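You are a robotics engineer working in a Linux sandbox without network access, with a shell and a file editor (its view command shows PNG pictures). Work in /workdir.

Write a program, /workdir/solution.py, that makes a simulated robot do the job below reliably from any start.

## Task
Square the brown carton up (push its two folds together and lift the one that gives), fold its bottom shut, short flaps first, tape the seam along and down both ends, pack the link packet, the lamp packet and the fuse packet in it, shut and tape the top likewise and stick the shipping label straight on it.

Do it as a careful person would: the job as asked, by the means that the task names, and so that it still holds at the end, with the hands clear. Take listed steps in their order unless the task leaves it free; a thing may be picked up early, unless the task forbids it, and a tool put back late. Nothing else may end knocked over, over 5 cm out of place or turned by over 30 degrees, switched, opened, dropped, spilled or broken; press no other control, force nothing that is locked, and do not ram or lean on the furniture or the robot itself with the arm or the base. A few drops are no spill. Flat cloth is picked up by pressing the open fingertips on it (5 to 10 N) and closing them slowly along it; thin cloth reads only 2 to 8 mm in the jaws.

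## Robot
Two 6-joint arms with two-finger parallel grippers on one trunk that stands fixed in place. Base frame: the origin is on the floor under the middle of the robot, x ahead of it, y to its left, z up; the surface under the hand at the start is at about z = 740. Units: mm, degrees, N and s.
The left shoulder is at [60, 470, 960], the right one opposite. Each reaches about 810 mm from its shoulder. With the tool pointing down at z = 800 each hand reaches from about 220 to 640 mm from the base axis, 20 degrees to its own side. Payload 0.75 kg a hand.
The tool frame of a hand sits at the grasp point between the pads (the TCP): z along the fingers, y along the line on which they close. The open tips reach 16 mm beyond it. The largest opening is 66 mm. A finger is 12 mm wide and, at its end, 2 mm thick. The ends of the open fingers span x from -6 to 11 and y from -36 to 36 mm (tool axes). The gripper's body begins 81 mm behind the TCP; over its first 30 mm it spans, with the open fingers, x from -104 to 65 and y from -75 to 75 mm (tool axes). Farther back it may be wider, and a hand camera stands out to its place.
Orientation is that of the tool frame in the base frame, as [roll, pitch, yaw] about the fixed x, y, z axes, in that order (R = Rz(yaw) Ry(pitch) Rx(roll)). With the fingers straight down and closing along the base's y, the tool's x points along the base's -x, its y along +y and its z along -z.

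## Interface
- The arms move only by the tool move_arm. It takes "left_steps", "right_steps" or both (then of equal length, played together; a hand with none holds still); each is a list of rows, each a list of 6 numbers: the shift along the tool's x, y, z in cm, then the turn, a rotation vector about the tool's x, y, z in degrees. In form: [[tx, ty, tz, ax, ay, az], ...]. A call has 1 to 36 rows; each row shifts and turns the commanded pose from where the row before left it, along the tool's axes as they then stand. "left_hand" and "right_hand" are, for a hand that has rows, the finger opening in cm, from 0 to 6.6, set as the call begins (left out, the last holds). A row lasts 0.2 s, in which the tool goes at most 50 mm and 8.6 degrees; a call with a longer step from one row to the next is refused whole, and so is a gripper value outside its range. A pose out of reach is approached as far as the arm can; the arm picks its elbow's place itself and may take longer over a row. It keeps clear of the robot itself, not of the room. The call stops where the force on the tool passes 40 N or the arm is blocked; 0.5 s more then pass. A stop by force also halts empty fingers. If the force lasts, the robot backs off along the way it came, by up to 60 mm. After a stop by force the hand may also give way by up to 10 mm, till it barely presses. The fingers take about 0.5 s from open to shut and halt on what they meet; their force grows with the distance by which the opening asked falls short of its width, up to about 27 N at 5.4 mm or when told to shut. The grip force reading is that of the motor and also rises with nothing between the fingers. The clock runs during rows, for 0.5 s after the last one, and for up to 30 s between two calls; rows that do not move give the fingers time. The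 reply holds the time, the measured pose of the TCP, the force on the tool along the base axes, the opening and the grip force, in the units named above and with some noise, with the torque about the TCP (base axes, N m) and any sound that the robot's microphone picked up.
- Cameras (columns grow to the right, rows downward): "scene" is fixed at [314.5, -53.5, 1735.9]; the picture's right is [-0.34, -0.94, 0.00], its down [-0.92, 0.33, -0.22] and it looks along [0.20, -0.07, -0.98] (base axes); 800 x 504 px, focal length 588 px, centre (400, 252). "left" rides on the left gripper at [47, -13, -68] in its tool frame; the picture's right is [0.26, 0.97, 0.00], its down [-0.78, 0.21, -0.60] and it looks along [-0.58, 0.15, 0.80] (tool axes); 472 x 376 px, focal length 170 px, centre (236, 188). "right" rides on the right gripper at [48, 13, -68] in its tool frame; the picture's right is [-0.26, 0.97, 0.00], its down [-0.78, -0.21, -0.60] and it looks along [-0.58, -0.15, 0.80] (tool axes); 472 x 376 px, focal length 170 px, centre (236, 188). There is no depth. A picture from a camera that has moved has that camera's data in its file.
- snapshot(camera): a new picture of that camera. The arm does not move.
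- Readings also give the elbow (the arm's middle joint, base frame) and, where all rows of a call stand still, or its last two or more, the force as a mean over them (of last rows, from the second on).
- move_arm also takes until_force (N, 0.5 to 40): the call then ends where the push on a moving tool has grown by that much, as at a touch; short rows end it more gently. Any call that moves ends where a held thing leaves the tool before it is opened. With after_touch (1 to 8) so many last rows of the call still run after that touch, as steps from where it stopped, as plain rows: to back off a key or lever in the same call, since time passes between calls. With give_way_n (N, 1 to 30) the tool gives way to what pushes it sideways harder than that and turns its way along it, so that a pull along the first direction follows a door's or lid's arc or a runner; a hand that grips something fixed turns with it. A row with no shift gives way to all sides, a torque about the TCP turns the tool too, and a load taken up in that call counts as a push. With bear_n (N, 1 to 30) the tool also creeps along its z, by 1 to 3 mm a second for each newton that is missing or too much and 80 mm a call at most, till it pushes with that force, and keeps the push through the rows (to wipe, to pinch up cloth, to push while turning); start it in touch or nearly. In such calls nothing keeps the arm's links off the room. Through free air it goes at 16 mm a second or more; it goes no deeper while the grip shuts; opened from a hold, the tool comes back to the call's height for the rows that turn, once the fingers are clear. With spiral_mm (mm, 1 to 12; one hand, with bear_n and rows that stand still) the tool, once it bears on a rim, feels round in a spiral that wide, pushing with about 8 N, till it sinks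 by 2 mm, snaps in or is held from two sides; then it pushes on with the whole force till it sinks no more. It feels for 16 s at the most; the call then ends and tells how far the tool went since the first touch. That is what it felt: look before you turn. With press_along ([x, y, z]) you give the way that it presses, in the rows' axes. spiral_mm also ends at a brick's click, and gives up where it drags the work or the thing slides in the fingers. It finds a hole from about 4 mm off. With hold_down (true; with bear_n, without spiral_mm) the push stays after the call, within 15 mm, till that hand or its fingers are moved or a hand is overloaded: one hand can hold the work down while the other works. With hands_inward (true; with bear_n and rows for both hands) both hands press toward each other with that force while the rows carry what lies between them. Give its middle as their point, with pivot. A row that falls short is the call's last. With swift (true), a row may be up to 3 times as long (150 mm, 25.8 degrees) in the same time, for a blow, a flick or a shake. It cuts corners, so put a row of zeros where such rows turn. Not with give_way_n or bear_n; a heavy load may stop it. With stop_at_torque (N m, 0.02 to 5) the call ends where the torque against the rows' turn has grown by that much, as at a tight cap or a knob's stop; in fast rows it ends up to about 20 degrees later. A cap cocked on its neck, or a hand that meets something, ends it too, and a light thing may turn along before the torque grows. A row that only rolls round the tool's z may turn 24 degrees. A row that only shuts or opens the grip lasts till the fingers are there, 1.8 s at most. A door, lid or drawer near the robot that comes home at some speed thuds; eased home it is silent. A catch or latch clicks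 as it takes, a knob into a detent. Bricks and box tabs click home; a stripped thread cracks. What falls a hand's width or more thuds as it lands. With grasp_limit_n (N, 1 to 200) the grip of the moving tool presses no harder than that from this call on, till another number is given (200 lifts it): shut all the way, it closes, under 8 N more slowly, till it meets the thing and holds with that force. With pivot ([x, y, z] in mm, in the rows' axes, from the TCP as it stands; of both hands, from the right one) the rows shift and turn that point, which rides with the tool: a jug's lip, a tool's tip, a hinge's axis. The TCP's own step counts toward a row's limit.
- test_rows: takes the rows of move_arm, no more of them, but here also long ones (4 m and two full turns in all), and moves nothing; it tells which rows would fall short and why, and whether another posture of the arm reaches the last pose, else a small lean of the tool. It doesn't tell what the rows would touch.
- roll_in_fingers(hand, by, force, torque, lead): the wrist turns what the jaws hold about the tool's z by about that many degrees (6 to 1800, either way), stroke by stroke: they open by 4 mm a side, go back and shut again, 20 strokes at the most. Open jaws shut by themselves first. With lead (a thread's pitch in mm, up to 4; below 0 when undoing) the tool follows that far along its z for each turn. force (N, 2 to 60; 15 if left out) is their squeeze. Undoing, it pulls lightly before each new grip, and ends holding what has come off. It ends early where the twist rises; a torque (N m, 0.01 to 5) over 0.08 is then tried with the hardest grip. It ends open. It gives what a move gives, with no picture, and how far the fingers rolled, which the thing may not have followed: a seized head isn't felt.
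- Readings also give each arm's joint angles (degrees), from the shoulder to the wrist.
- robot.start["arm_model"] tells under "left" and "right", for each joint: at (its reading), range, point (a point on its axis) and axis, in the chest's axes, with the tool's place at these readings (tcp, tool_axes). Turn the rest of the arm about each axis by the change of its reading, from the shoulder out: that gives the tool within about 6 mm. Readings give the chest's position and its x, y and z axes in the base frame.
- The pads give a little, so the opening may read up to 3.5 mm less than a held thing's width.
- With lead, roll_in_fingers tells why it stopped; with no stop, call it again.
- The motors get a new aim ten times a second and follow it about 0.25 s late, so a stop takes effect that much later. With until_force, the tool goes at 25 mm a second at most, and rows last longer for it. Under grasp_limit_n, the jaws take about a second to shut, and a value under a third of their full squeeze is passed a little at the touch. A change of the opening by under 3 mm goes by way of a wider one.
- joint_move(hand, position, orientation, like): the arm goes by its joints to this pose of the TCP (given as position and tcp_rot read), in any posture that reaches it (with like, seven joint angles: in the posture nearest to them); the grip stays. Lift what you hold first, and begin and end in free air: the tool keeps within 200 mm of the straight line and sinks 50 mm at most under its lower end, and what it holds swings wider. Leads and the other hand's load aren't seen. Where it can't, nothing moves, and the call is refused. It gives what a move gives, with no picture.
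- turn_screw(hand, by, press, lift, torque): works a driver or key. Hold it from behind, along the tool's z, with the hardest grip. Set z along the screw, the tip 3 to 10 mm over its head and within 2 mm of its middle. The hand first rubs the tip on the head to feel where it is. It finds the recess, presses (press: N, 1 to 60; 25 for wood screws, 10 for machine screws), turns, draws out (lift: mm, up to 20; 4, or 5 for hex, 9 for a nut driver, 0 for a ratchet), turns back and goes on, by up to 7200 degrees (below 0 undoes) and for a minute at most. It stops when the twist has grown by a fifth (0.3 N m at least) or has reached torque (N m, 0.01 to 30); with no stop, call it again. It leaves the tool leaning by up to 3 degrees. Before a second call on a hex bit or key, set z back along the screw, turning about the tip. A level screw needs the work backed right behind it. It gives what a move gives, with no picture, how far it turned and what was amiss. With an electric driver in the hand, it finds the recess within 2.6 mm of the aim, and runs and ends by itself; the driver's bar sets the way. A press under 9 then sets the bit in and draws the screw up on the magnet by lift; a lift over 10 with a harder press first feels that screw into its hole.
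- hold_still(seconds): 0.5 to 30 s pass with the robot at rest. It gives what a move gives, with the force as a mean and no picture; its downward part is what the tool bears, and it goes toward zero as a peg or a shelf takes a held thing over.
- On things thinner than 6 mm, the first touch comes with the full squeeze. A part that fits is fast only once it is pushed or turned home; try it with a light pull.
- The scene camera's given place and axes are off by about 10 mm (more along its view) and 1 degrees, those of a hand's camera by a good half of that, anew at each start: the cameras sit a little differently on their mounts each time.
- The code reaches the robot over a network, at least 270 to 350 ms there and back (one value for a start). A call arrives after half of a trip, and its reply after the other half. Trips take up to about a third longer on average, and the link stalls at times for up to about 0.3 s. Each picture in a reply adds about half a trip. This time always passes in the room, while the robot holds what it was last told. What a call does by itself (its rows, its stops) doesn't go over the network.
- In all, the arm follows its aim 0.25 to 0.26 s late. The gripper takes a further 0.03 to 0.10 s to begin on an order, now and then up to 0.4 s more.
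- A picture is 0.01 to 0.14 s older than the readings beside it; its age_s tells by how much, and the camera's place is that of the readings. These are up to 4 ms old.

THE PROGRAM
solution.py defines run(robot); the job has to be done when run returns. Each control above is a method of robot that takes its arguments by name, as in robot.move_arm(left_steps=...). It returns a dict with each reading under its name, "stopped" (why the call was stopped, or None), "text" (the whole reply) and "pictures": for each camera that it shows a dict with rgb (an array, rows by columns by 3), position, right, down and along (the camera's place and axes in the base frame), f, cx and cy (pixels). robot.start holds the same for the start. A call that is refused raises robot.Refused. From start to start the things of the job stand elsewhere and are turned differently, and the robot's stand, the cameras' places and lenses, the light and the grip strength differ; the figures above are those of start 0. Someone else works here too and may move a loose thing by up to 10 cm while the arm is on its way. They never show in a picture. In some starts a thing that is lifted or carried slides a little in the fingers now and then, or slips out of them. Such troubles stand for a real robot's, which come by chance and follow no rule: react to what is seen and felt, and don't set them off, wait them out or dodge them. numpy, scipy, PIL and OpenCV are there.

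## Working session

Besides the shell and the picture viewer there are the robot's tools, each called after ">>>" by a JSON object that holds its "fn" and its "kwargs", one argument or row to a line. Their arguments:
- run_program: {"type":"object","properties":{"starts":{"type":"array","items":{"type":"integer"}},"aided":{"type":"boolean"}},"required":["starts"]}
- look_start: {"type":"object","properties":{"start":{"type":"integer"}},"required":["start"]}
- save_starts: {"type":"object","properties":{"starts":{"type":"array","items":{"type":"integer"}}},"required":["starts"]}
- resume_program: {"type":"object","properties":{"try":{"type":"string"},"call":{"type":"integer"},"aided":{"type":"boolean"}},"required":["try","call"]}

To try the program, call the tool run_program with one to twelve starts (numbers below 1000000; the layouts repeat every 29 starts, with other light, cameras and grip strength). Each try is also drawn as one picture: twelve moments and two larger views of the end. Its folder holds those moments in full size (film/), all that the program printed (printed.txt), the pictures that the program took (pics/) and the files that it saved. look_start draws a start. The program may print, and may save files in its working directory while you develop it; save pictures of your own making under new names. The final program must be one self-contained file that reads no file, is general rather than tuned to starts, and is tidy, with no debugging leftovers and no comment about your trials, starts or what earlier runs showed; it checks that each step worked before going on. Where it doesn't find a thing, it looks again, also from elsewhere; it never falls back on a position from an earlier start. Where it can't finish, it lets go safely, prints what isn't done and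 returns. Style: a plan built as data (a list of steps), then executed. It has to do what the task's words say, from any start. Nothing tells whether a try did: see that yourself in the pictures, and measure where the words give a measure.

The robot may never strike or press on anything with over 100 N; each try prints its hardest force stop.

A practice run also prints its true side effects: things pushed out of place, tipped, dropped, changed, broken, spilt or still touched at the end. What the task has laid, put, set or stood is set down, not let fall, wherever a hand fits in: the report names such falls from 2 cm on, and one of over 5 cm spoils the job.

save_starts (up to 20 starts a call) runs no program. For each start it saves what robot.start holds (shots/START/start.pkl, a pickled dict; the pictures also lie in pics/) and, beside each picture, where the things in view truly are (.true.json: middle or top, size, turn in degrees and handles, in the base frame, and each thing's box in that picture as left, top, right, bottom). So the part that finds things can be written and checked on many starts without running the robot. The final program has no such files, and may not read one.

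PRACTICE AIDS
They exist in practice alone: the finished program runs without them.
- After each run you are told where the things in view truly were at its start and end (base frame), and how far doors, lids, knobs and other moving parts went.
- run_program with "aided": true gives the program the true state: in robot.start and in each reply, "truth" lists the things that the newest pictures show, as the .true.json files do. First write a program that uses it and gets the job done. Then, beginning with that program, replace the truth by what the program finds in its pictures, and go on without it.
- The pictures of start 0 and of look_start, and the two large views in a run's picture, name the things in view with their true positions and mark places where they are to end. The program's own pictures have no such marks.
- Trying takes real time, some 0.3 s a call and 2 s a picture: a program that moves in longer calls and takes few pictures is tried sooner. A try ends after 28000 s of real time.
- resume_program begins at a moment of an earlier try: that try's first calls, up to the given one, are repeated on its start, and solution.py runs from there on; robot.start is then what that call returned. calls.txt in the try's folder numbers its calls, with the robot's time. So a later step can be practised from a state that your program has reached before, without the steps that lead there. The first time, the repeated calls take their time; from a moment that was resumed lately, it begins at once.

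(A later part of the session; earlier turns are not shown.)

```bash
cd /workdir; cat src/d_things.py src/f_bench.py src/g_packets.py
```

```text
# ---------------------------------------------------------------- the things

LONG, WIDE, CARD, FLAP = 200.0, 140.0, 3.5, 71.5     # the carton's inner size, board and flaps
WALLS = (("front", LONG, 48.0), ("right", WIDE, 44.0), ("back", LONG, 48.0), ("left", WIDE, 44.0))
WALL_SOLIDS = [block((0, length), (-half, half), (-CARD, 0)) for _, length, half in WALLS]
FLAP_SOLIDS = {end: [block((3, length - 3), (0, end * FLAP), (-CARD, 0)) for _, length, _ in WALLS]
               for end in (-1, 1)}
FLAT_SKEW = 2.2
FLAT_SHAPE = [oblong((-170, 170), (-119, 119))]
PACKETS = {"link": (50.0, 110.0, 35.0), "lamp": (52.0, 85.0, 38.0), "fuse": (45.0, 85.0, 30.0)}
PACKET_SOLIDS = {name: block((-w / 2, w / 2), (-l / 2, l / 2), (0, h)) for name, (w, l, h) in PACKETS.items()}
TABLE_SOLID = block((0, 1000), (-1000, 0), (-0.01, 0))
HOLLOW = block((-101, 101), (-44, 44), (-71, 71))
# The gun lies on its side plate: x toward its head, z up.
HANDLE = Solid([(x, -17 + a * y, 29 + b * z) for x in (-152, -27) for y, z in ((11, 12), (8, 15))
                for a, b in itertools.product((1, -1), repeat=2)])
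TAPE_ROLL, ROLLER = disc(35, 5, 57, (6, 54)), disc(143, -51, 11, (6, 54), 12)
PLATE = Solid([(x, y, z) for z in (0, 5)
               for x, y in ((-42, 21), (69, 20), (149, -51), (144, -59), (0, -40), (-42, -30))])
GUN = [HANDLE, TAPE_ROLL, ROLLER, PLATE]
# The label on its feeder: x along the label, away from the end that stands out.
FEEDER_TOP = 75.0
LABEL, FEEDER = block((-50, 50), (-30, 30), (-0.3, 0.3)), block((-28, 92), (-60, 60), (-FEEDER_TOP, -0.5))


def carton_parts(T, skew=FLAT_SKEW, bottom=(0, 0, 0, 0), top=(0, 0, 0, 0)):
    """Walls, bottom flaps and top flaps. T lies on the front wall's outer face, y toward the top."""
    hinge, walls = T @ pose((-LONG / 2, 0, CARD)), []
    for (_, length, _), bend in zip(WALLS, (skew, 180 - skew) * 2):
        walls.append(hinge)
        hinge = hinge @ pose(X * length, spin(-Y * bend))
    parts = list(zip(WALL_SOLIDS, walls))
    for end, angles in ((-1, bottom), (1, top)):
        parts += [(solid, wall @ pose(Y * end * half, spin(X * end * angle)))
                  for solid, wall, (_, _, half), angle in zip(FLAP_SOLIDS[end], walls, WALLS, angles)]
    return parts


# A carton's state: where its middle is, its yaw, its roll about its length, its skew, its flaps.
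PLACE, ROLL, SKEW, FLAPS = slice(0, 3), 3, 4, {-1: slice(5, 9), 1: slice(9, 13)}


def carton_model(state):
    """The pose of the middle of a carton that rests on the table, and its parts."""
    skew = np.radians(state[SKEW])
    middle = on_table(*state[PLACE]) @ pose(R=spin(X * state[ROLL]))
    corner = pose((-WIDE / 2 * np.cos(skew), 0, -CARD - WIDE / 2 * np.sin(skew)))
    parts = carton_parts(middle @ corner, state[SKEW], state[FLAPS[-1]], state[FLAPS[1]])
    lift = pose(Z * (TABLE - min(at(T, solid.points)[:, 2].min() for solid, T in parts)))
    return lift @ middle, [(solid, lift @ T) for solid, T in parts]


def carton_shape(state):
    """The carton's parts with its hollow filled in when it stands, as that is too dark to see through."""
    middle, parts = carton_model(state)
    return parts + [(HOLLOW, middle)] * bool(abs(state[ROLL]) > 45)


FLAT_PARTS = carton_parts(pose(-WIDE / 2 * X))


def flat_parts(place):
    T = on_table(*place)
    return [(solid, T @ part) for solid, part in FLAT_PARTS]


def flat_state(place):
    return np.r_[place, 0, FLAT_SKEW, np.zeros(8)]


def with_flaps(state, end, angle):
    """The state with one end's long flaps at an angle and its short ones folded in."""
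    state = state.copy()
    state[FLAPS[end]] = angle, max(angle, 75), angle, max(angle, 75)
    return state


def parts_of(name, place):
    if name == "label":
        return placed([LABEL, FEEDER], on_table(*place, FEEDER_TOP))
    return placed(GUN if name == "gun" else [PACKET_SOLIDS[name]], on_table(*place))


def find_flat(views):
    return search(views, "card", 10, FLAT_SHAPE, np.arange(-175, 5, 5), ((200, 800), (-600, 300)))[0]


def find_packet(views, name):
    """How well a packet is seen, and where. The same goes for the next two."""
    width, length, height = PACKETS[name]
    shape = [oblong((-width / 2, width / 2), (-length / 2, length / 2))]
    guesses = search(views, name, height, shape, np.arange(-90, 90, 7.5), ((180, 760), (-420, 420)), "table card")
    return best_fit(views, lambda p: parts_of(name, p), guesses[:2], (10, 10, 6), name)


def find_gun(views):
    shape = [cv2.convexHull(np.float32(solid.points[:, :2]))[:, 0] for solid in GUN[:2]]
    guesses = search(views, "red tape", 48, shape, np.arange(-180, 180, 6), ((200, 800), (-780, -250)), "table card")
    return best_fit(views, lambda p: parts_of("gun", p)[:2], guesses[:2], (10, 10, 4), "red tape", None)


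def find_label(views):
    guesses = search(views, "white", FEEDER_TOP, [oblong((-50, 50), (-30, 30))], np.arange(-60, 61, 5),
                     ((380, 760), (-100, 260)), "dark")
    share, place = best_fit(views, lambda p: parts_of("label", p)[:1], guesses, (10, 10, 4), "white", "dark")
    return 1.5 * share, fit(views, lambda p: parts_of("label", p)[:1], place, (10, 10, 4), "white", None)[1]


FINDERS = {"gun": find_gun, "label": find_label,
           **{name: functools.partial(find_packet, name=name) for name in PACKETS}}


# ---------------------------------------------------------------- the bench

SURVEY = {"left": ((430, 150, 920, 45, -135, -135), (440, 70, 940, 45, -60, -60), (400, -30, 900, 30, -60, -90),
                   (340, 210, 930, 45, -60, 135), (500, -30, 910, 45, -90, 90), (310, -100, 930, 30, -60, 45)),
          "right": ((460, -470, 970, 30, -105, 120), (330, -260, 920, 30, -15, 45), (420, -20, 920, 30, -30, 30),
                    (460, -370, 920, 30, 60, -105), (390, -40, 910, 15, 150, -45), (420, -200, 910, 30, 165, -90))}
# Places from which a hand's camera overlooks its side of the table.
LOOKOUTS = {"left": ((320, 190, 1010, 0, 0, 0), (400, 230, 1020, 10, -90, -70), (310, 20, 1060, 0, 0, -20)),
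            "right": ((330, -480, 1000, 0, 0, 0), (440, -440, 1020, 15, 90, 80), (420, -640, 980, 0, 0, 60))}


class Bench(Body):
    """The robot with its cameras, and what it knows of the things on the table."""

    def __init__(self, robot):
        super().__init__(robot)
        self.balance, self.places, self.taken = {}, {}, {}
        self.scene = self.table = self.carton = None
        self.surveys, self.creased = 0, set()

    def things(self, *but):
        """The solids of what lies on the table; the carton is taken as one lump."""
        parts = [part for name, place in self.places.items() if name not in but for part in parts_of(name, place)]
        if "carton" not in but:
            corners = np.vstack([at(T, solid.points) for solid, T in carton_model(self.carton)[1]])
            parts.append((Solid(corners), np.eye(4)))
        return parts

    def obstacles(self):
        if self.carton is None:
            return super().obstacles() + [(FURNITURE[0], pose(Z * 90))]
        return super().obstacles() + self.things()

    def let_go(self, hand, opening):
        self.grip(**{hand: opening})
        self.arms[hand].held = []
        self.taken.pop(hand, None)

    def look(self, name):
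        view = View(name, self.robot.snapshot(camera=name)["pictures"][name], self.balance.get(name))
        self.balance[name] = view.balance
        if name in HANDS:
            arm = self.arms[name]
            arm.q = view.q = arm.refine(view.given @ inv(arm.given_mount), arm.q)
            view.camera = arm.now @ arm.mount
        elif self.scene is not None:
            view.camera = self.scene
        if self.scene is not None:
            for arm in self.arms.values():
                view.blockers += arm.parts(arm.q)[:2 if arm.name == name else -len(arm.held) or None]
        return view

    def views(self, *names):
        return [self.look(name) for name in ("scene",) + names]

    def survey(self):
        """Look at the table from many places and calibrate arms and cameras on it."""
        self.scene = self.carton = None
        self.park()
        views = self.views(*HANDS)
        for name in HANDS:
            for stand in SURVEY[name]:
                tool = pose(stand[:3] + Z * 15 * self.surveys, tilted(*stand[3:]))
                self.swing({name: self.arms[name].solve(tool, UPRIGHT)})
                views.append(self.look(name))
            self.park(name)
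        self.surveys += 1
        places, shares = calibrate(self, views)
        if np.percentile(shares, 20) < 0.3 or np.median(shares) < 0.5:
            raise Trouble("the pictures of the flat carton do not agree")
        self.scene, self.table = views[0].camera, on_table(*places["table"])
        self.carton = flat_state(places["carton"])
        self.find(*FINDERS)

    def seek(self, hands, judge):
        """Judge pictures from where the hands are, then from elsewhere, till judge is content."""
        if judge(self.views(*hands)):
            return True
        free = [name for name in hands if not self.arms[name].held and not self.arms[name].push.any()]
        for stands in zip(*(LOOKOUTS[name] for name in free)):
            self.reach(**{name: pose(stand[:3], tilted(*stand[3:])) for name, stand in zip(free, stands)},
                       **{name + "_hand": 6.6 for name in free})
            if judge(self.views(*hands)):
                return True
        return False

    def find(self, *names, hands=HANDS):
        """Look where packets, gun or label are now."""
        missing = list(names)

        def judge(views):
            for name in list(missing):
                share, place = FINDERS[name](views)
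                if share > 0.3:
                    self.places[name] = place
                    missing.remove(name)
            return not missing

        if not self.seek(hands, judge):
            raise Trouble("cannot find the " + " or the ".join(missing))

    def locate(self, *hands, skew=2.0, flaps=None, rolls=()):
        """Look where the carton is now and how it is bent; gives how far it is from where it was thought.

        skew and flaps tell how unsure those angles are; rolls are other ways in which it may stand.
        """
        before = self.carton
        spread = np.r_[14, 14, 4, 0, skew, np.zeros(8)]
        spread[FLAPS[self.upper_end]] = flaps or 0

        def judge(views):
            guesses = [np.r_[before[PLACE], roll, before[SKEW:]] for roll in (before[ROLL], *rolls)]
            how = (spread, "card tape", "table grey")
            share, state = best_fit(views, carton_shape, guesses, *how)
            if share < 0.75:
                if self.upper_end in self.creased and flaps:
                    guesses += [with_flaps(before, self.upper_end, angle) for angle in (15, 50, 90)]
                guesses = [state] + [align(views, carton_shape, guess, *how) for guess in guesses] if skew else []
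                guesses += [flat_state(find_flat(views))] * int(before[ROLL] == 0)
                share, state = best_fit(views, carton_shape, guesses, *how)
            if share > 0.35:
                self.carton = state if 7 < state[SKEW] < 168 else flat_state(state[PLACE])
            return share > 0.35

        if not self.seek(hands, judge):
            raise Trouble("cannot make out the carton")
        return np.linalg.norm((self.carton - before)[PLACE] * (1, 1, 2))

    @property
    def upper_end(self):
        """-1 while the carton's bottom is up, else 1."""
        return -1 if self.carton[ROLL] < 0 else 1

    @property
    def middle(self):
        return carton_model(self.carton)[0]

    @property
    def rim(self):
        """The middle of the upper long hinges' plane: x to the right along the seam, y away, z up."""
        return pose(self.middle[:3, 3] + 48 * Z, spin(Z * self.carton[2]))


# ---------------------------------------------------------------- the packets

WORK_ZONE = block((0, 900), (-800, 118), (TABLE, TABLE + 175))
BEDS = {"link": (30.0, 7.0), "lamp": (-30.0, 7.0), "fuse": (0.0, 44.0)}    # along the carton, and height


def raised(tool, height):
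    """The same pose with the fingertips at a height over the table."""
    return shifted(tool, Z * (TABLE + height - at(tool, TIP)[2]))


def moving_holds(name, side=0):
    """Tool poses on a packet for carrying it about, the handiest first; side leans them across it."""
    return [tips_at((0, 0, PACKETS[name][2] - 19 + abs(side) / 6), spin(Y * side) @ tilted(tilt, toward))
            for tilt in (0, 20, -20, 38, -38, 50, 59) for toward in (90, -90)]


def packing_holds(name):
    """Shallow holds near one end, with which the hand fits between the carton's flaps."""
    hold = tips_at((0, 21, PACKETS[name][2] - 12), tilted(0, 90))
    return [hold, pose(R=spin(Z * 180)) @ hold]


def open_hand(tool, opening=66):
    return placed(fingers(opening) + HAND_SOLIDS, tool)


class Packing(Bench):
    """Moving the packets out of the way, and into the carton."""

    def can_take(self, hand, tool, others):
        """Whether an open hand can come down to this pose between the other things."""
        return (all(self.arms[hand].postures(shifted(tool, step)) for step in (0 * Z, 65 * Z, 8 * X))
                and clearance(open_hand(tool), others + placed(FURNITURE, np.eye(4))) > 3
                and self.arms[hand].entry([shifted(tool, 65 * Z), tool]) is not None)

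    def awkward(self, name, place, others):
        """0 for a packet that lies aside, ready for packing; 1 if the left hand can take it with ease; else 2."""
        T, zones = on_table(*place), [(WORK_ZONE, np.eye(4)), (LEFT_LANE, on_table(*self.stations["flat"]))]
        if clearance(parts_of(name, place), zones) > 0 and any(
                self.can_take("left", T @ hold, others + zones[:1]) for hold in packing_holds(name)):
            return 0
        return 1 if any(self.can_take("left", T @ hold, others) for hold in moving_holds(name)[:6]) else 2

    def free_places(self, name, others):
        """Places with room for a packet and fingers: those at the far left first, from the robot outward."""
        for gap_wanted, across, turn, along in itertools.product(
                (22, 17), range(-50, -420, -20), (0, 90), range(22, 330, 8)):
            T = self.table @ pose((along + turn / 4, across + turn / 5, 0), spin(Z * turn))
            place = np.r_[T[:2, 3], heading(T[:, 0])]
            if clearance(parts_of(name, place), others) > gap_wanted:
                yield place

    def next_shift(self, levels):
        """A packet, hand, hold and new place with which the table gets tidier."""
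        for side, wanted, name in itertools.product((0, 14, -14), (0, 1), levels):
            if levels[name] <= wanted:
                continue
            others, T = self.things(name), on_table(*self.places[name])
            holds = [(hand, hold) for hold in moving_holds(name, side) for hand in HANDS[:1 + wanted]
                     if self.can_take(hand, T @ hold, others)][:4]
            for place in self.free_places(name, others) if holds else ():
                if self.awkward(name, place, others) > wanted:
                    continue
                for (hand, hold), turn in itertools.product(holds, (0, 180)):
                    if self.can_take(hand, on_table(*place + turn * Z) @ hold, others):
                        return name, hand, hold, place + turn * Z
        raise Trouble("there is no way to move the packets aside")

    def make_room(self):
        """Lay the packets that are still loose at the left, out of the carton's way."""
        loose = [name for name in PACKETS if name not in self.packed]
        for _ in range(8):
            self.park()
            self.find(*loose)
            levels = {name: self.awkward(name, self.places[name], self.things(name, "carton")) for name in loose}
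            if not any(levels.values()):
                return
            name, hand, hold, place = self.next_shift(levels)
            self.pick_packet(name, hand, hold)
            self.set_packet(name, hand, place)
        raise Trouble("the packets are still in the way")

    def pick_packet(self, name, hand, hold):
        arm, thought = self.arms[hand], self.places[name]
        tool = on_table(*thought) @ hold
        self.reach(**{hand: [shifted(tool, 65 * Z), tool], hand + "_hand": 6.6})
        self.find(name, hands=(hand,))
        place = self.places[name]
        place[2] = thought[2] + wrap(place[2] - thought[2], 180)
        if np.linalg.norm(place - thought) > 15:
            raise Trouble(f"the {name} packet has moved")
        tool = on_table(*place) @ hold
        self.move(**{hand: shifted(tool, 28 * Z)})
        self.settle(hand)
        self.move(**{hand: tool}, speed=60)
        self.grip(6, 18, **{hand: 0})
        if abs(arm.opening + 1.5 - PACKETS[name][0]) > 5:
            raise Trouble(f"the {name} packet is not in the fingers")
        arm.held, self.taken[hand] = [(PACKET_SOLIDS[name], inv(hold))], (name, self.places.pop(name))
        self.move(**{hand: shifted(tool, 65 * Z)}, speed=90, carrying=True)

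    def still_holding(self, hand, width):
        if abs(self.arms[hand].opening - width) > 8:
            raise Trouble(f"the {self.taken[hand][0]} has slipped out of the fingers")

    def set_packet(self, name, hand, place):
        tool = on_table(*place, 1) @ inv(self.arms[hand].held[0][1])
        self.reach(**{hand: [shifted(tool, 65 * Z), tool]}, carrying=True)
        self.still_holding(hand, PACKETS[name][0])
        self.move(**{hand: tool}, speed=70, carrying=True)
        self.let_go(hand, PACKETS[name][0] + 12)
        self.places[name] = place
        self.move(**{hand: shifted(tool, 65 * Z)})

    def way_in(self, name):
        """Tool poses that bring a packet, low end first, from over the carton down to its bed."""
        def over(x, side):
            lean = pose(R=spin(-Y * side) @ spin(X * 15))
            lowest, tips = at(lean, PACKET_SOLIDS[name].points)[:, 2].min(), at(lean @ hold, TIP)
            return on_table(*self.carton[PLACE]) @ pose((x, 25 - tips[1], height - lowest)) @ lean @ hold

        (along, height), hold = BEDS[name], packing_holds(name)[0]
        bed = over(along, 6 * np.sign(along))
        return [raised(over(-15, 6), 225), raised(bed, 125), bed]

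    def seen_inside(self, name):
        """Whether a packet shows in the carton."""
        floor = [(block((-85, 85), (-55, 55), (30, 70)), on_table(*self.carton[PLACE]))]
        mouth = [(block((-100, 100), (-70, 70), (170, 171)), floor[0][1])]
        for view in self.views("left"):
            distance = np.linalg.norm(view.camera[:3, 3] - floor[0][1][:3, 3])
            if (view.shows(name) * view.cover(floor) * view.cover(mouth)).sum() * (distance / view.f) ** 2 > 500:
                return True
        return False

    def pack(self, name):
        self.park()
        if not self.seen_inside(name):
            self.make_room()
            T, others = on_table(*self.places[name]), self.things(name)
            holds = [hold for hold in packing_holds(name) if self.can_take("left", T @ hold, others)]
            if not holds:
                raise Trouble(f"there is no room to take the {name} packet")
            self.pick_packet(name, "left", holds[0])
            self.locate()
            self.reach(left=self.way_in(name), carrying=True)
            self.still_holding("left", PACKETS[name][0])
            self.locate("left")
            way = self.way_in(name)
            self.move(left=way[0], carrying=True)
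            self.settle("left")
            self.move(left=way[1:], speed=60, carrying=True)
            self.let_go("left", PACKETS[name][0] + 10)
            self.move(left=way[1::-1], speed=90)
            if not self.seen_inside(name):
                raise Trouble(f"the {name} packet does not show in the carton")
        self.packed.append(name)
        self.places.pop(name, None)
```

```bash
cd /workdir; cat src/h_carton.py src/i_flaps.py
```

```text
# ---------------------------------------------------------------- squaring and turning the carton

# What the carton sweeps as it is squared, and where the left hand lies meanwhile, from the flat carton's middle.
SQUARING_ROOM = Solid([(x, y, z) for x, z in ((-170, 0), (170, 0), (170, 150), (-230, 150), (-288, 76))
                       for y in (-120, 120)])
LEFT_LANE = Solid([(x, side * y, z) for x, y in ((-170, 50), (-240, 80), (-295, 80), (-335, 36))
                   for side in (1, -1) for z in (0, 100)])


def stop(x, tilt, up=0.0):
    """The left hand with its fingertips on the table, in the frame of the left fold."""
    return tips_at((x, 0, 10 * np.sin(np.radians(tilt)) + up), tilted(tilt, 0), TOE)


def clamp(middle, out, roll, tilt, up):
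    """Both hands' poses with the open fingertips against the carton's two end walls."""
    frame = middle @ pose(Y * up, spin(X * roll))
    return {name: frame @ tips_at(X * side * (LONG / 2 + CARD + out), tilted(tilt, 90 + 90 * side), TOE)
            for name, side in zip(HANDS, (-1, 1))}


class Squaring(Bench):
    """Bringing the flat carton into shape, and turning it over."""

    @property
    def left_fold(self):
        """On the table under the left fold of the lying carton: x toward the right fold."""
        return carton_model(self.carton)[1][0][1] @ pose(-CARD * Z)

    def choose_stations(self):
        """Where the carton is worked on: clear of feeder and gun, and near the robot, where both arms reach."""
        others = self.things("carton", *PACKETS)

        def cost(place):
            T = on_table(*place)
            parts = [(SQUARING_ROOM, T), (LEFT_LANE, T)] + open_hand(T @ tips_at((190, 0, 5), tilted(30, 180, 90)), 15)
            room = min(clearance(parts, others), clearance(others, parts), at(inv(self.table), T[:3, 3])[0] - 40)
            return 20 * max(0, 18 - room) + abs(place[0] - 365) + abs(place[1] + 160) / 2

        edge, feeder = self.table[0, 3], skin(parts_of("label", self.places["label"]))[:, 0].min()
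        self.stations = {
            "flat": np.array(min(itertools.product(range(300, 420, 5), range(-195, -100, 5), [-90.0]), key=cost)),
            "turning": np.array([max(385, edge + 90), -160, -90.0]),
            "taping": np.array([355, -178, -90.0]) + max(0, edge - 273) * np.array([1, -0.55, 0]),
            "packing": np.array([min(max(355, edge + 60), feeder - 92), -5, -90.0])}

    def sliding_ways(self):
        """Fingertip poses that slide the flat carton to its place or, if the left hand is too far, nearer to that."""
        def way(place, spot, R):
            frames = [on_table(*between) for between in np.linspace(self.carton[PLACE], place, 9)]
            return [tips_at(at(T, spot), R, HEEL) for T in [shifted(frames[0], 40 * Z)] + frames]

        for spot, tilt, toward in itertools.product(((-70, 0, 8), (-70, -80, 8), (-70, 80, 8)), (25, 38, 50), (-80, -45)):
            left = way(self.stations["flat"], spot, tilted(tilt, toward))
            if self.left.entry(left) is not None and min(
                    clearance(open_hand(tool), self.things("carton")) for tool in left) > 8:
                return {"left": left, "right": way(self.stations["flat"], (150, 0, 12), tilted(12, 60))}
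        return {"right": way(self.carton[PLACE] + 70 * unit((self.stations["flat"] - self.carton[PLACE]) * (1, 1, 0)),
                             (60, 0, 12), tilted(8, 0))}

    def lay_straight(self):
        """Slide the flat carton to the place for squaring."""
        for _ in range(7):
            self.park()
            self.locate(*HANDS, skew=0)
            if abs((self.carton[PLACE] - self.stations["flat"]) / (10, 12, 5)).max() < 1:
                return
            ways = self.sliding_ways()
            self.reach(**ways, **{name + "_hand": 0 for name in ways})
            if self.locate(skew=0) > 15:
                continue
            self.move(**{name: way[1] for name, way in ways.items()}, speed=60)
            self.move(push={name: -7 * Z for name in ways})
            self.move(**{name: way[2:] for name, way in ways.items()}, speed=70, rest=2, push={
                name: 3.5 * unit(np.diff(np.array(way)[1:, :3, 3], axis=0)) - 7 * Z for name, way in ways.items()})
            self.carton[PLACE] = self.stations["flat"]
            self.withdraw(*ways)
        raise Trouble("the flat carton does not come to lie straight")

    def brace(self, tilt, right, opening):
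        """Set the left fingertips on the table against the left fold, and bring the right hand to its first pose.

        right gives that hand's poses in the frame of the fold, which is returned.
        """
        self.reach(left=self.left_fold @ [stop(-25, tilt, 60), stop(0, tilt), stop(0, 55)],
                   right=self.left_fold @ right, left_hand=6.6, right_hand=6.6)
        if self.locate(*HANDS, skew=0.1) > 15:
            raise Trouble("the carton has moved")
        self.move(left=self.left_fold @ stop(-16, tilt, 8), right=self.left_fold @ right[1],
                  right_hand=opening / 10, speed=70)
        self.settle(*HANDS)
        return self.left_fold

    def push_folds(self):
        """Push the two folds together and lift the right one as it gives, till the walls lean the other way.

        Each hand rests on the table so that its pushing edge is as high as the hinge of its fold.
        """
        opening = (15.0, 16.5, 13.5)[self.squeezes % 3]
        edge = TIP + Y * (opening / 2 + 0.6)

        def right(skew, out=0.0, up=0.0):
            return tips_at(LONG * X + spin(-Y * skew) @ X * WIDE + (out, 0, CARD + up), tilted(30, 180, 90), edge)

        def squeeze(force, slope, down=8.0):
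            along = fold[:3, :3] @ spin(-Y * slope) @ X
            return {"left": min(force, 19) * along * (1, 1, 0) - down * Z, "right": -force * along}

        def span():
            return np.linalg.norm(at(self.left.now, TOE) - at(self.right.now, edge))

        self.squeezes += 1
        fold = self.brace(23, [right(0, 20, 60), right(0, 12, 14), right(FLAT_SKEW), right(118)], opening)
        self.move(left=fold @ stop(-8, 23), right=fold @ right(FLAT_SKEW, 8),
                  push={name: -3 * Z for name in HANDS}, speed=30, rest=3)
        self.move(left=fold @ stop(2, 23), right=fold @ right(FLAT_SKEW, -2), push=squeeze(13, 14, 3), speed=15, rest=2)
        flat = span()
        self.move(right=[fold @ pose(R=spin(-Y * a)) @ right(FLAT_SKEW) for a in (5, 10)],
                  push=squeeze(13, 11), speed=50, rest=1)
        for force in range(16, 38, 3):
            if span() < flat - 5:
                break
            if force > 34:
                self.move(push=squeeze(8, 11))
                self.move(right=fold @ right(FLAT_SKEW), speed=50)
                raise Trouble("the folds do not give")
            self.move(push=squeeze(force, 11), rest=1)
        skews = np.linspace(36, 118, 8)
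        self.move(left=[fold @ stop(0, np.interp(a, (20, 95), (28, 55))) for a in skews],
                  right=[fold @ right(a, 0, -1) for a in skews], speed=50, rest=2,
                  push=by_hand([squeeze(np.interp(a, (36, 75), (11, 5)), 0.4 * a) for a in skews]))
        self.move(right=[fold @ right(a) for a in (105, 92, 80)], push=squeeze(0, 0, 0), speed=60)
        self.move(left=fold @ [stop(-20, 55, 8), stop(-70, 45, 100)], right=fold @ [right(70, 25, 10), right(70, 70, 50)])
        self.carton = np.r_[at(fold, (112, 0, 0))[:2], self.carton[2], 0, 80, np.zeros(8)]

    def overbend(self, skew):
        """Take the upper right edge between two fingers over to that skew and back, so that the creases yield."""
        def top(skew, up=0.0):
            corner = LONG * X + spin(-Y * skew) @ X * WIDE + Z * (2 * CARD + up)
            return tips_at(corner - 24 * X, tilted(np.interp(skew, (100, 145), (25, 5)), 180, 90), TIP + 22 * Y)

        def bend(angles):
            angles = np.linspace(*angles, int(abs(angles[1] - angles[0]) / 9) + 2)
            self.move(right=[fold @ top(a) for a in angles], speed=70, rest=2,
                      push={"right": [-np.interp(a, (70, 110), (3, 8)) * Z for a in angles]})

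        start, halfway = self.carton[SKEW], min(skew, 116)
        fold = self.brace(55, [top(start, 50), top(start, 25), top(90), top(skew)], 44)
        self.move(left=fold @ stop(-3, 55), right=fold @ top(start), speed=40, rest=1,
                  push={"left": -10 * Z, "right": -3 * Z})
        bend((start, halfway))
        self.move(left=fold @ [stop(-15, 55, 8), stop(-150, 55, 120)], push={"left": 0 * Z})
        bend((halfway, skew))
        self.move(right=[fold @ top(a) for a in np.linspace(skew, 90, 6)] + [fold @ top(90, 50)], speed=70,
                  push={"right": [-force * Z for force in (6, 5, 4, 3, 1, 0, 0)]})
        self.move(right=fold @ tips_at((320, 0, 200), tilted(20, 180, 90)), right_hand=6.6)
        self.carton[:2], self.carton[SKEW] = at(fold, (100, 0, 0))[:2], 90

    def square(self):
        self.locate(*HANDS, skew=15)
        if self.carton[SKEW] == FLAT_SKEW:
            self.lay_straight()
            self.push_folds()
            self.locate(*HANDS, skew=15)
        if self.carton[SKEW] == FLAT_SKEW:
            raise Trouble("the carton has stayed flat")
        over, back = 118.0, 66.0
        for _ in range(6):
            short = 90 - self.carton[SKEW]
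            if abs(short) < 3:
                return
            if short > 0:
                over = min(160, over + 1.15 * short * (short < 35))
            else:
                back += 1.5 * short
            self.overbend(over if short > 0 else back)
            self.locate(*HANDS, skew=15)
        if abs(self.carton[SKEW] - 90) > 7:
            raise Trouble(f"the carton's corners stand at {self.carton[SKEW]:.0f} degrees")

    def carry(self, place, roll, first=0.0, tilt=40.0, up=10.0):
        """Clamp the carton between both hands, turn it to a roll about its length and set it down at a place.

        The hands begin rolled by first, lean by tilt and hold it by up toward its top.
        """
        def way():
            states = np.linspace(self.carton, np.r_[place, roll, self.carton[SKEW:]], 7)
            middles = [shifted(carton_model(state)[0], 12 * Z) for state in states]
            return [self.middle] + middles + [shifted(middles[-1], -12 * Z)]

        def hands(middle, out=0.0, height=0.0):
            return clamp(shifted(middle, height * Z), out, first - before, tilt, up)

        before = self.carton[ROLL]
        self.reach(**by_hand([hands(self.middle, 35, 70)] + [hands(middle) for middle in way()]),
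                   left_hand=6.6, right_hand=6.6)
        if self.locate(*HANDS) > 20:
            raise Trouble("the carton has moved")
        middles = way()
        self.move(**hands(middles[0], 15))
        self.settle(*HANDS)
        self.move(**hands(middles[0]), speed=40)
        squeezes = [{"left": 5.5 * middle[:3, 0], "right": -5.5 * middle[:3, 0]} for middle in middles]
        self.move(push=squeezes[0], rest=1)
        self.move(**by_hand([hands(middle) for middle in middles]), push=by_hand(squeezes), speed=55, turn=15, rest=1)
        self.carton[:4] = *place, roll
        self.move(push={name: 0 * Z for name in HANDS})
        self.move(**by_hand([hands(middles[-1], 30), hands(middles[-1], 40, 70)]), speed=80)
        self.locate(*HANDS, skew=3, flaps=3, rolls={before} - {roll})

    def stand(self, station, roll):
        """Have the carton stand at a station: bottom up with a roll of -90, upright with 90."""
        place, turning = self.stations[station], self.stations["turning"]
        turns = {(0, -90): (place, -90, 45, 72, 0), (-90, 90): (turning + 10 * X, 0, -55, 72, 0),
                 (0, 90): (turning, 90, -65, 72, 12)}
        self.locate(*HANDS, flaps=12, rolls={0, self.carton[ROLL] or roll} - {self.carton[ROLL]})
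        for _ in range(6):
            if self.carton[ROLL] != roll:
                self.carry(*turns[self.carton[ROLL], roll])
            elif abs((self.carton[PLACE] - place) / (9, 12, 4)).max() > 1:
                self.carry(place, roll)
            else:
                return
        raise Trouble("the carton does not come to stand where it should")


# ---------------------------------------------------------------- folding the flaps
# Places and poses here are in the rim's frame. A side is -1 for near or left, 1 for far or right.

SIDE = {"left": -1, "right": 1}
NEAR, FAR = -1, 1
HOLD = -18 * Z


def on_short(side, angle, r, off=0.0, y=0.0):
    """The tool with its fingertips on a short flap that is folded by angle, r from its hinge."""
    tilt = np.interp(angle, (0, 90, 122), (50, 42, 35))
    toe = angle < 90 - tilt
    point = (side * LONG / 2, y, -4) + spin(-Y * side * angle) @ (side * (CARD + off), 0, r + 10 * toe)
    return tips_at(point, tilted(tilt, 90 + 90 * side), TOE if toe else HEEL)


def on_long(side, x, angle, r, off=0.0):
    """A point on a long flap's outer face."""
    return (x, side * WIDE / 2, 0) + spin(X * side * angle) @ (0, side * (CARD + off), r)


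def fork(short, near, off=0.0, out=0.0):
    """The left hand astride the near long flap, with its inner fingertip on the short flap."""
    return about(-Y * WIDE / 2, -X * near) @ shifted(on_short(-1, short, 36, off, -WIDE / 2 - 1), -out * X)


def on_far(angle, off=0.0):
    return tips_at(on_long(FAR, 15, angle, 52, off), spin(X * (angle / 6 - 30)) @ tilted(42, 180), HEEL)


def on_near(slant, angle, r, off=0.0):
    """The shut left fingers lie almost flat, so that reaching across the seam they hold both flaps."""
    return tips_at(on_long(NEAR, -28, angle, r, off + 3), tilted(min(64, 46 + r / 3), slant, slant + 115))


class Folding(Bench):
    """Shutting the upper end of the carton."""

    def flap_index(self, side):
        return FLAPS[self.upper_end].start + (0 if side == self.upper_end else 2)

    def flap(self, side):
        return self.carton[self.flap_index(side)]

    def bear(self, direction, force):
        return self.rim[:3, :3] @ direction * force

    def holding(self, *where):
        """The left hand on the near flap, as nearly square to the seam as it can reach, in the base frame."""
        slant = next((slant for slant in range(76, 56, -2) if self.left.postures(
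            shifted(self.rim @ on_near(slant, 90, 82), (7, -10, 0)))), 56)
        return self.rim @ on_near(slant, *where)

    def splay(self, side):
        """Bend a long flap outward, as it leans into the way of the short ones."""
        start = self.flap(side)
        way = [self.rim @ tips_at(on_long(side, 30, angle, 58, -CARD) + up * Z, tilted(25, 180, 90))
               for angle, up in ((start + 22, 45), (start + 22, 0), (-14 - start, 0), (12, 0), (12, 45))]
        self.reach(right=way, right_hand=0)
        self.move(right=way, speed=60)

    def fold_shorts(self):
        """Fold both short flaps in beyond square, so that they stay nearly shut."""
        self.locate(*HANDS, flaps=25)
        if max(self.flap(NEAR), self.flap(FAR)) > 30:
            return
        for side in (NEAR, FAR):
            if self.flap(side) > 3 and self.upper_end not in self.creased:
                self.splay(side)
                self.locate(*HANDS, flaps=8)
        angles = (0, 0, 10, 20, 30, 40, 50, 60, 75, 90, 105, 122)
        ways = {name: [self.rim @ on_short(side, a, 33, 20 * (k == 0)) for k, a in enumerate(angles)]
                for name, side in SIDE.items()}
        self.reach(**ways, left_hand=2.8, right_hand=2.8)
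        self.settle(*HANDS)
        self.move(**ways, speed=50, rest=2, push={
            name: [self.bear(spin(-Y * side * a) @ X, -side * np.interp(a, (0, 20, 50, 90), (0, 9, 9, 6))) for a in angles]
            for name, side in SIDE.items()})
        if max(gap(arm.now, arm.aimed)[0] for arm in self.arms.values()) > 18:
            raise Trouble("a short flap does not fold")
        self.creased.add(self.upper_end)
        self.move(**{name: [self.rim @ on_short(side, a, 33, 10 * (a < 60)) for a in (90, 70, 55)]
                     for name, side in SIDE.items()}, push={name: 0 * Z for name in HANDS}, speed=60)
        self.carton[FLAPS[self.upper_end]][1::2] = 80

    def catch_shorts(self):
        """Hold the short flaps down and tip the near long flap over them."""
        near = self.flap(NEAR)
        self.reach(left=self.rim @ [fork(55, near, 10, 55), fork(91, near), fork(89, 42)],
                   right=self.rim @ [on_short(1, 55, 45, 10, 25), on_far(0), on_far(90)], left_hand=2.8, right_hand=0)
        self.locate("left", flaps=3)
        near = self.flap(NEAR)
        self.move(left=self.rim @ fork(55, near, 10, 45), right=self.rim @ on_short(1, 55, 45, 10, 25))
        self.settle(*HANDS)
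        self.move(left=self.rim @ fork(55, near, 10), speed=70)
        self.move(left=self.rim @ [fork(a, near) for a in (70, 91)],
                  right=self.rim @ [on_short(1, a, 45, 0, 25) for a in (70, 97)],
                  push={name: -2 * Z for name in HANDS}, speed=40, rest=1)
        self.move(left=self.rim @ fork(89, near), left_hand=0, grasp_limit_n=200, rest=3)
        self.move(left=self.rim @ fork(89, 42), turn=20, rest=1)
        self.move(right=shifted(self.right.aimed, 100 * Z), push={"right": 0 * Z})

    def fold_longs(self):
        """Fold the far long flap, then the near one, and end with the left fingers holding both down."""
        forked, far = max(self.flap(NEAR), self.flap(FAR)) <= 30, self.flap(FAR)
        way = [shifted(on_far(far, 15), 45 * Z), on_far(far, 10), on_far(90)]
        if forked:
            self.catch_shorts()
        else:
            self.reach(right=self.rim @ way, right_hand=0)
        self.move(right=self.rim @ way[:2])
        self.settle("right")
        angles = np.linspace(far, 90, 6)
        pushes = np.array([self.bear(spin(X * max(a, 35)) @ Y, -8 * (a != far)) for a in angles])
        self.move(right=self.rim @ [on_far(a) for a in angles], speed=35,
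                  push={"right": pushes, "left": (pushes * (-0.7, -0.7, 0) - 2 * Z) * forked})
        self.move(push={"right": -20 * Z}, rest=1)
        if at(inv(self.rim) @ self.right.now, HEEL)[2] > 17:
            raise Trouble("the far flap does not fold")
        if forked:
            self.move(left=self.rim @ fork(89, 25), push={"left": 0 * Z})
            self.move(left=self.rim @ fork(89, 25) @ pose(-9 * Y), left_hand=2.2, rest=1)
            self.move(left=self.rim @ fork(89, 25, 0, 45) @ pose((0, -9, -20)), speed=50)
            self.carton[self.flap_index(NEAR)] = 18
        self.carton[self.flap_index(FAR)] = 90
        self.fold_near()

    def fold_near(self):
        def hover():
            near = self.flap(NEAR)
            return [shifted(self.holding(near, 55, 30), 25 * Z), self.holding(near, 55, 10), self.holding(90, 82)]

        self.reach(left=hover(), left_hand=0)
        self.locate("left", flaps=8)
        self.reach(left=hover())
        self.move(left=hover()[1])
        self.settle("left")
        angles = np.linspace(self.flap(NEAR), 90, 7)
        self.move(left=[self.holding(a, 55) for a in angles], speed=50, rest=1,
                  push={"left": [self.bear(spin(-X * a) @ Y, 7 * (a != angles[0])) for a in angles]})
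        self.move(left=[self.holding(90, 55, 14), self.holding(90, 82, 16)], push={"left": 0 * Z}, speed=50, rest=1)
        self.settle("left")
        self.move(left=self.holding(90, 82), push={"left": -8 * Z}, speed=30, rest=1)
        self.move(push={"left": HOLD, "right": 0 * Z})
        self.move(right=self.rim @ [on_far(90, 30), tips_at((150, 0, 90), tilted(25, 180))], right_hand=6.6)
        self.carton[FLAPS[self.upper_end]] = 90
        self.locate("right", flaps=12)
        if min(self.flap(NEAR), self.flap(FAR)) < 72:
            raise Trouble("the long flaps are not held down")
        self.carton[FLAPS[self.upper_end]] = 90
```

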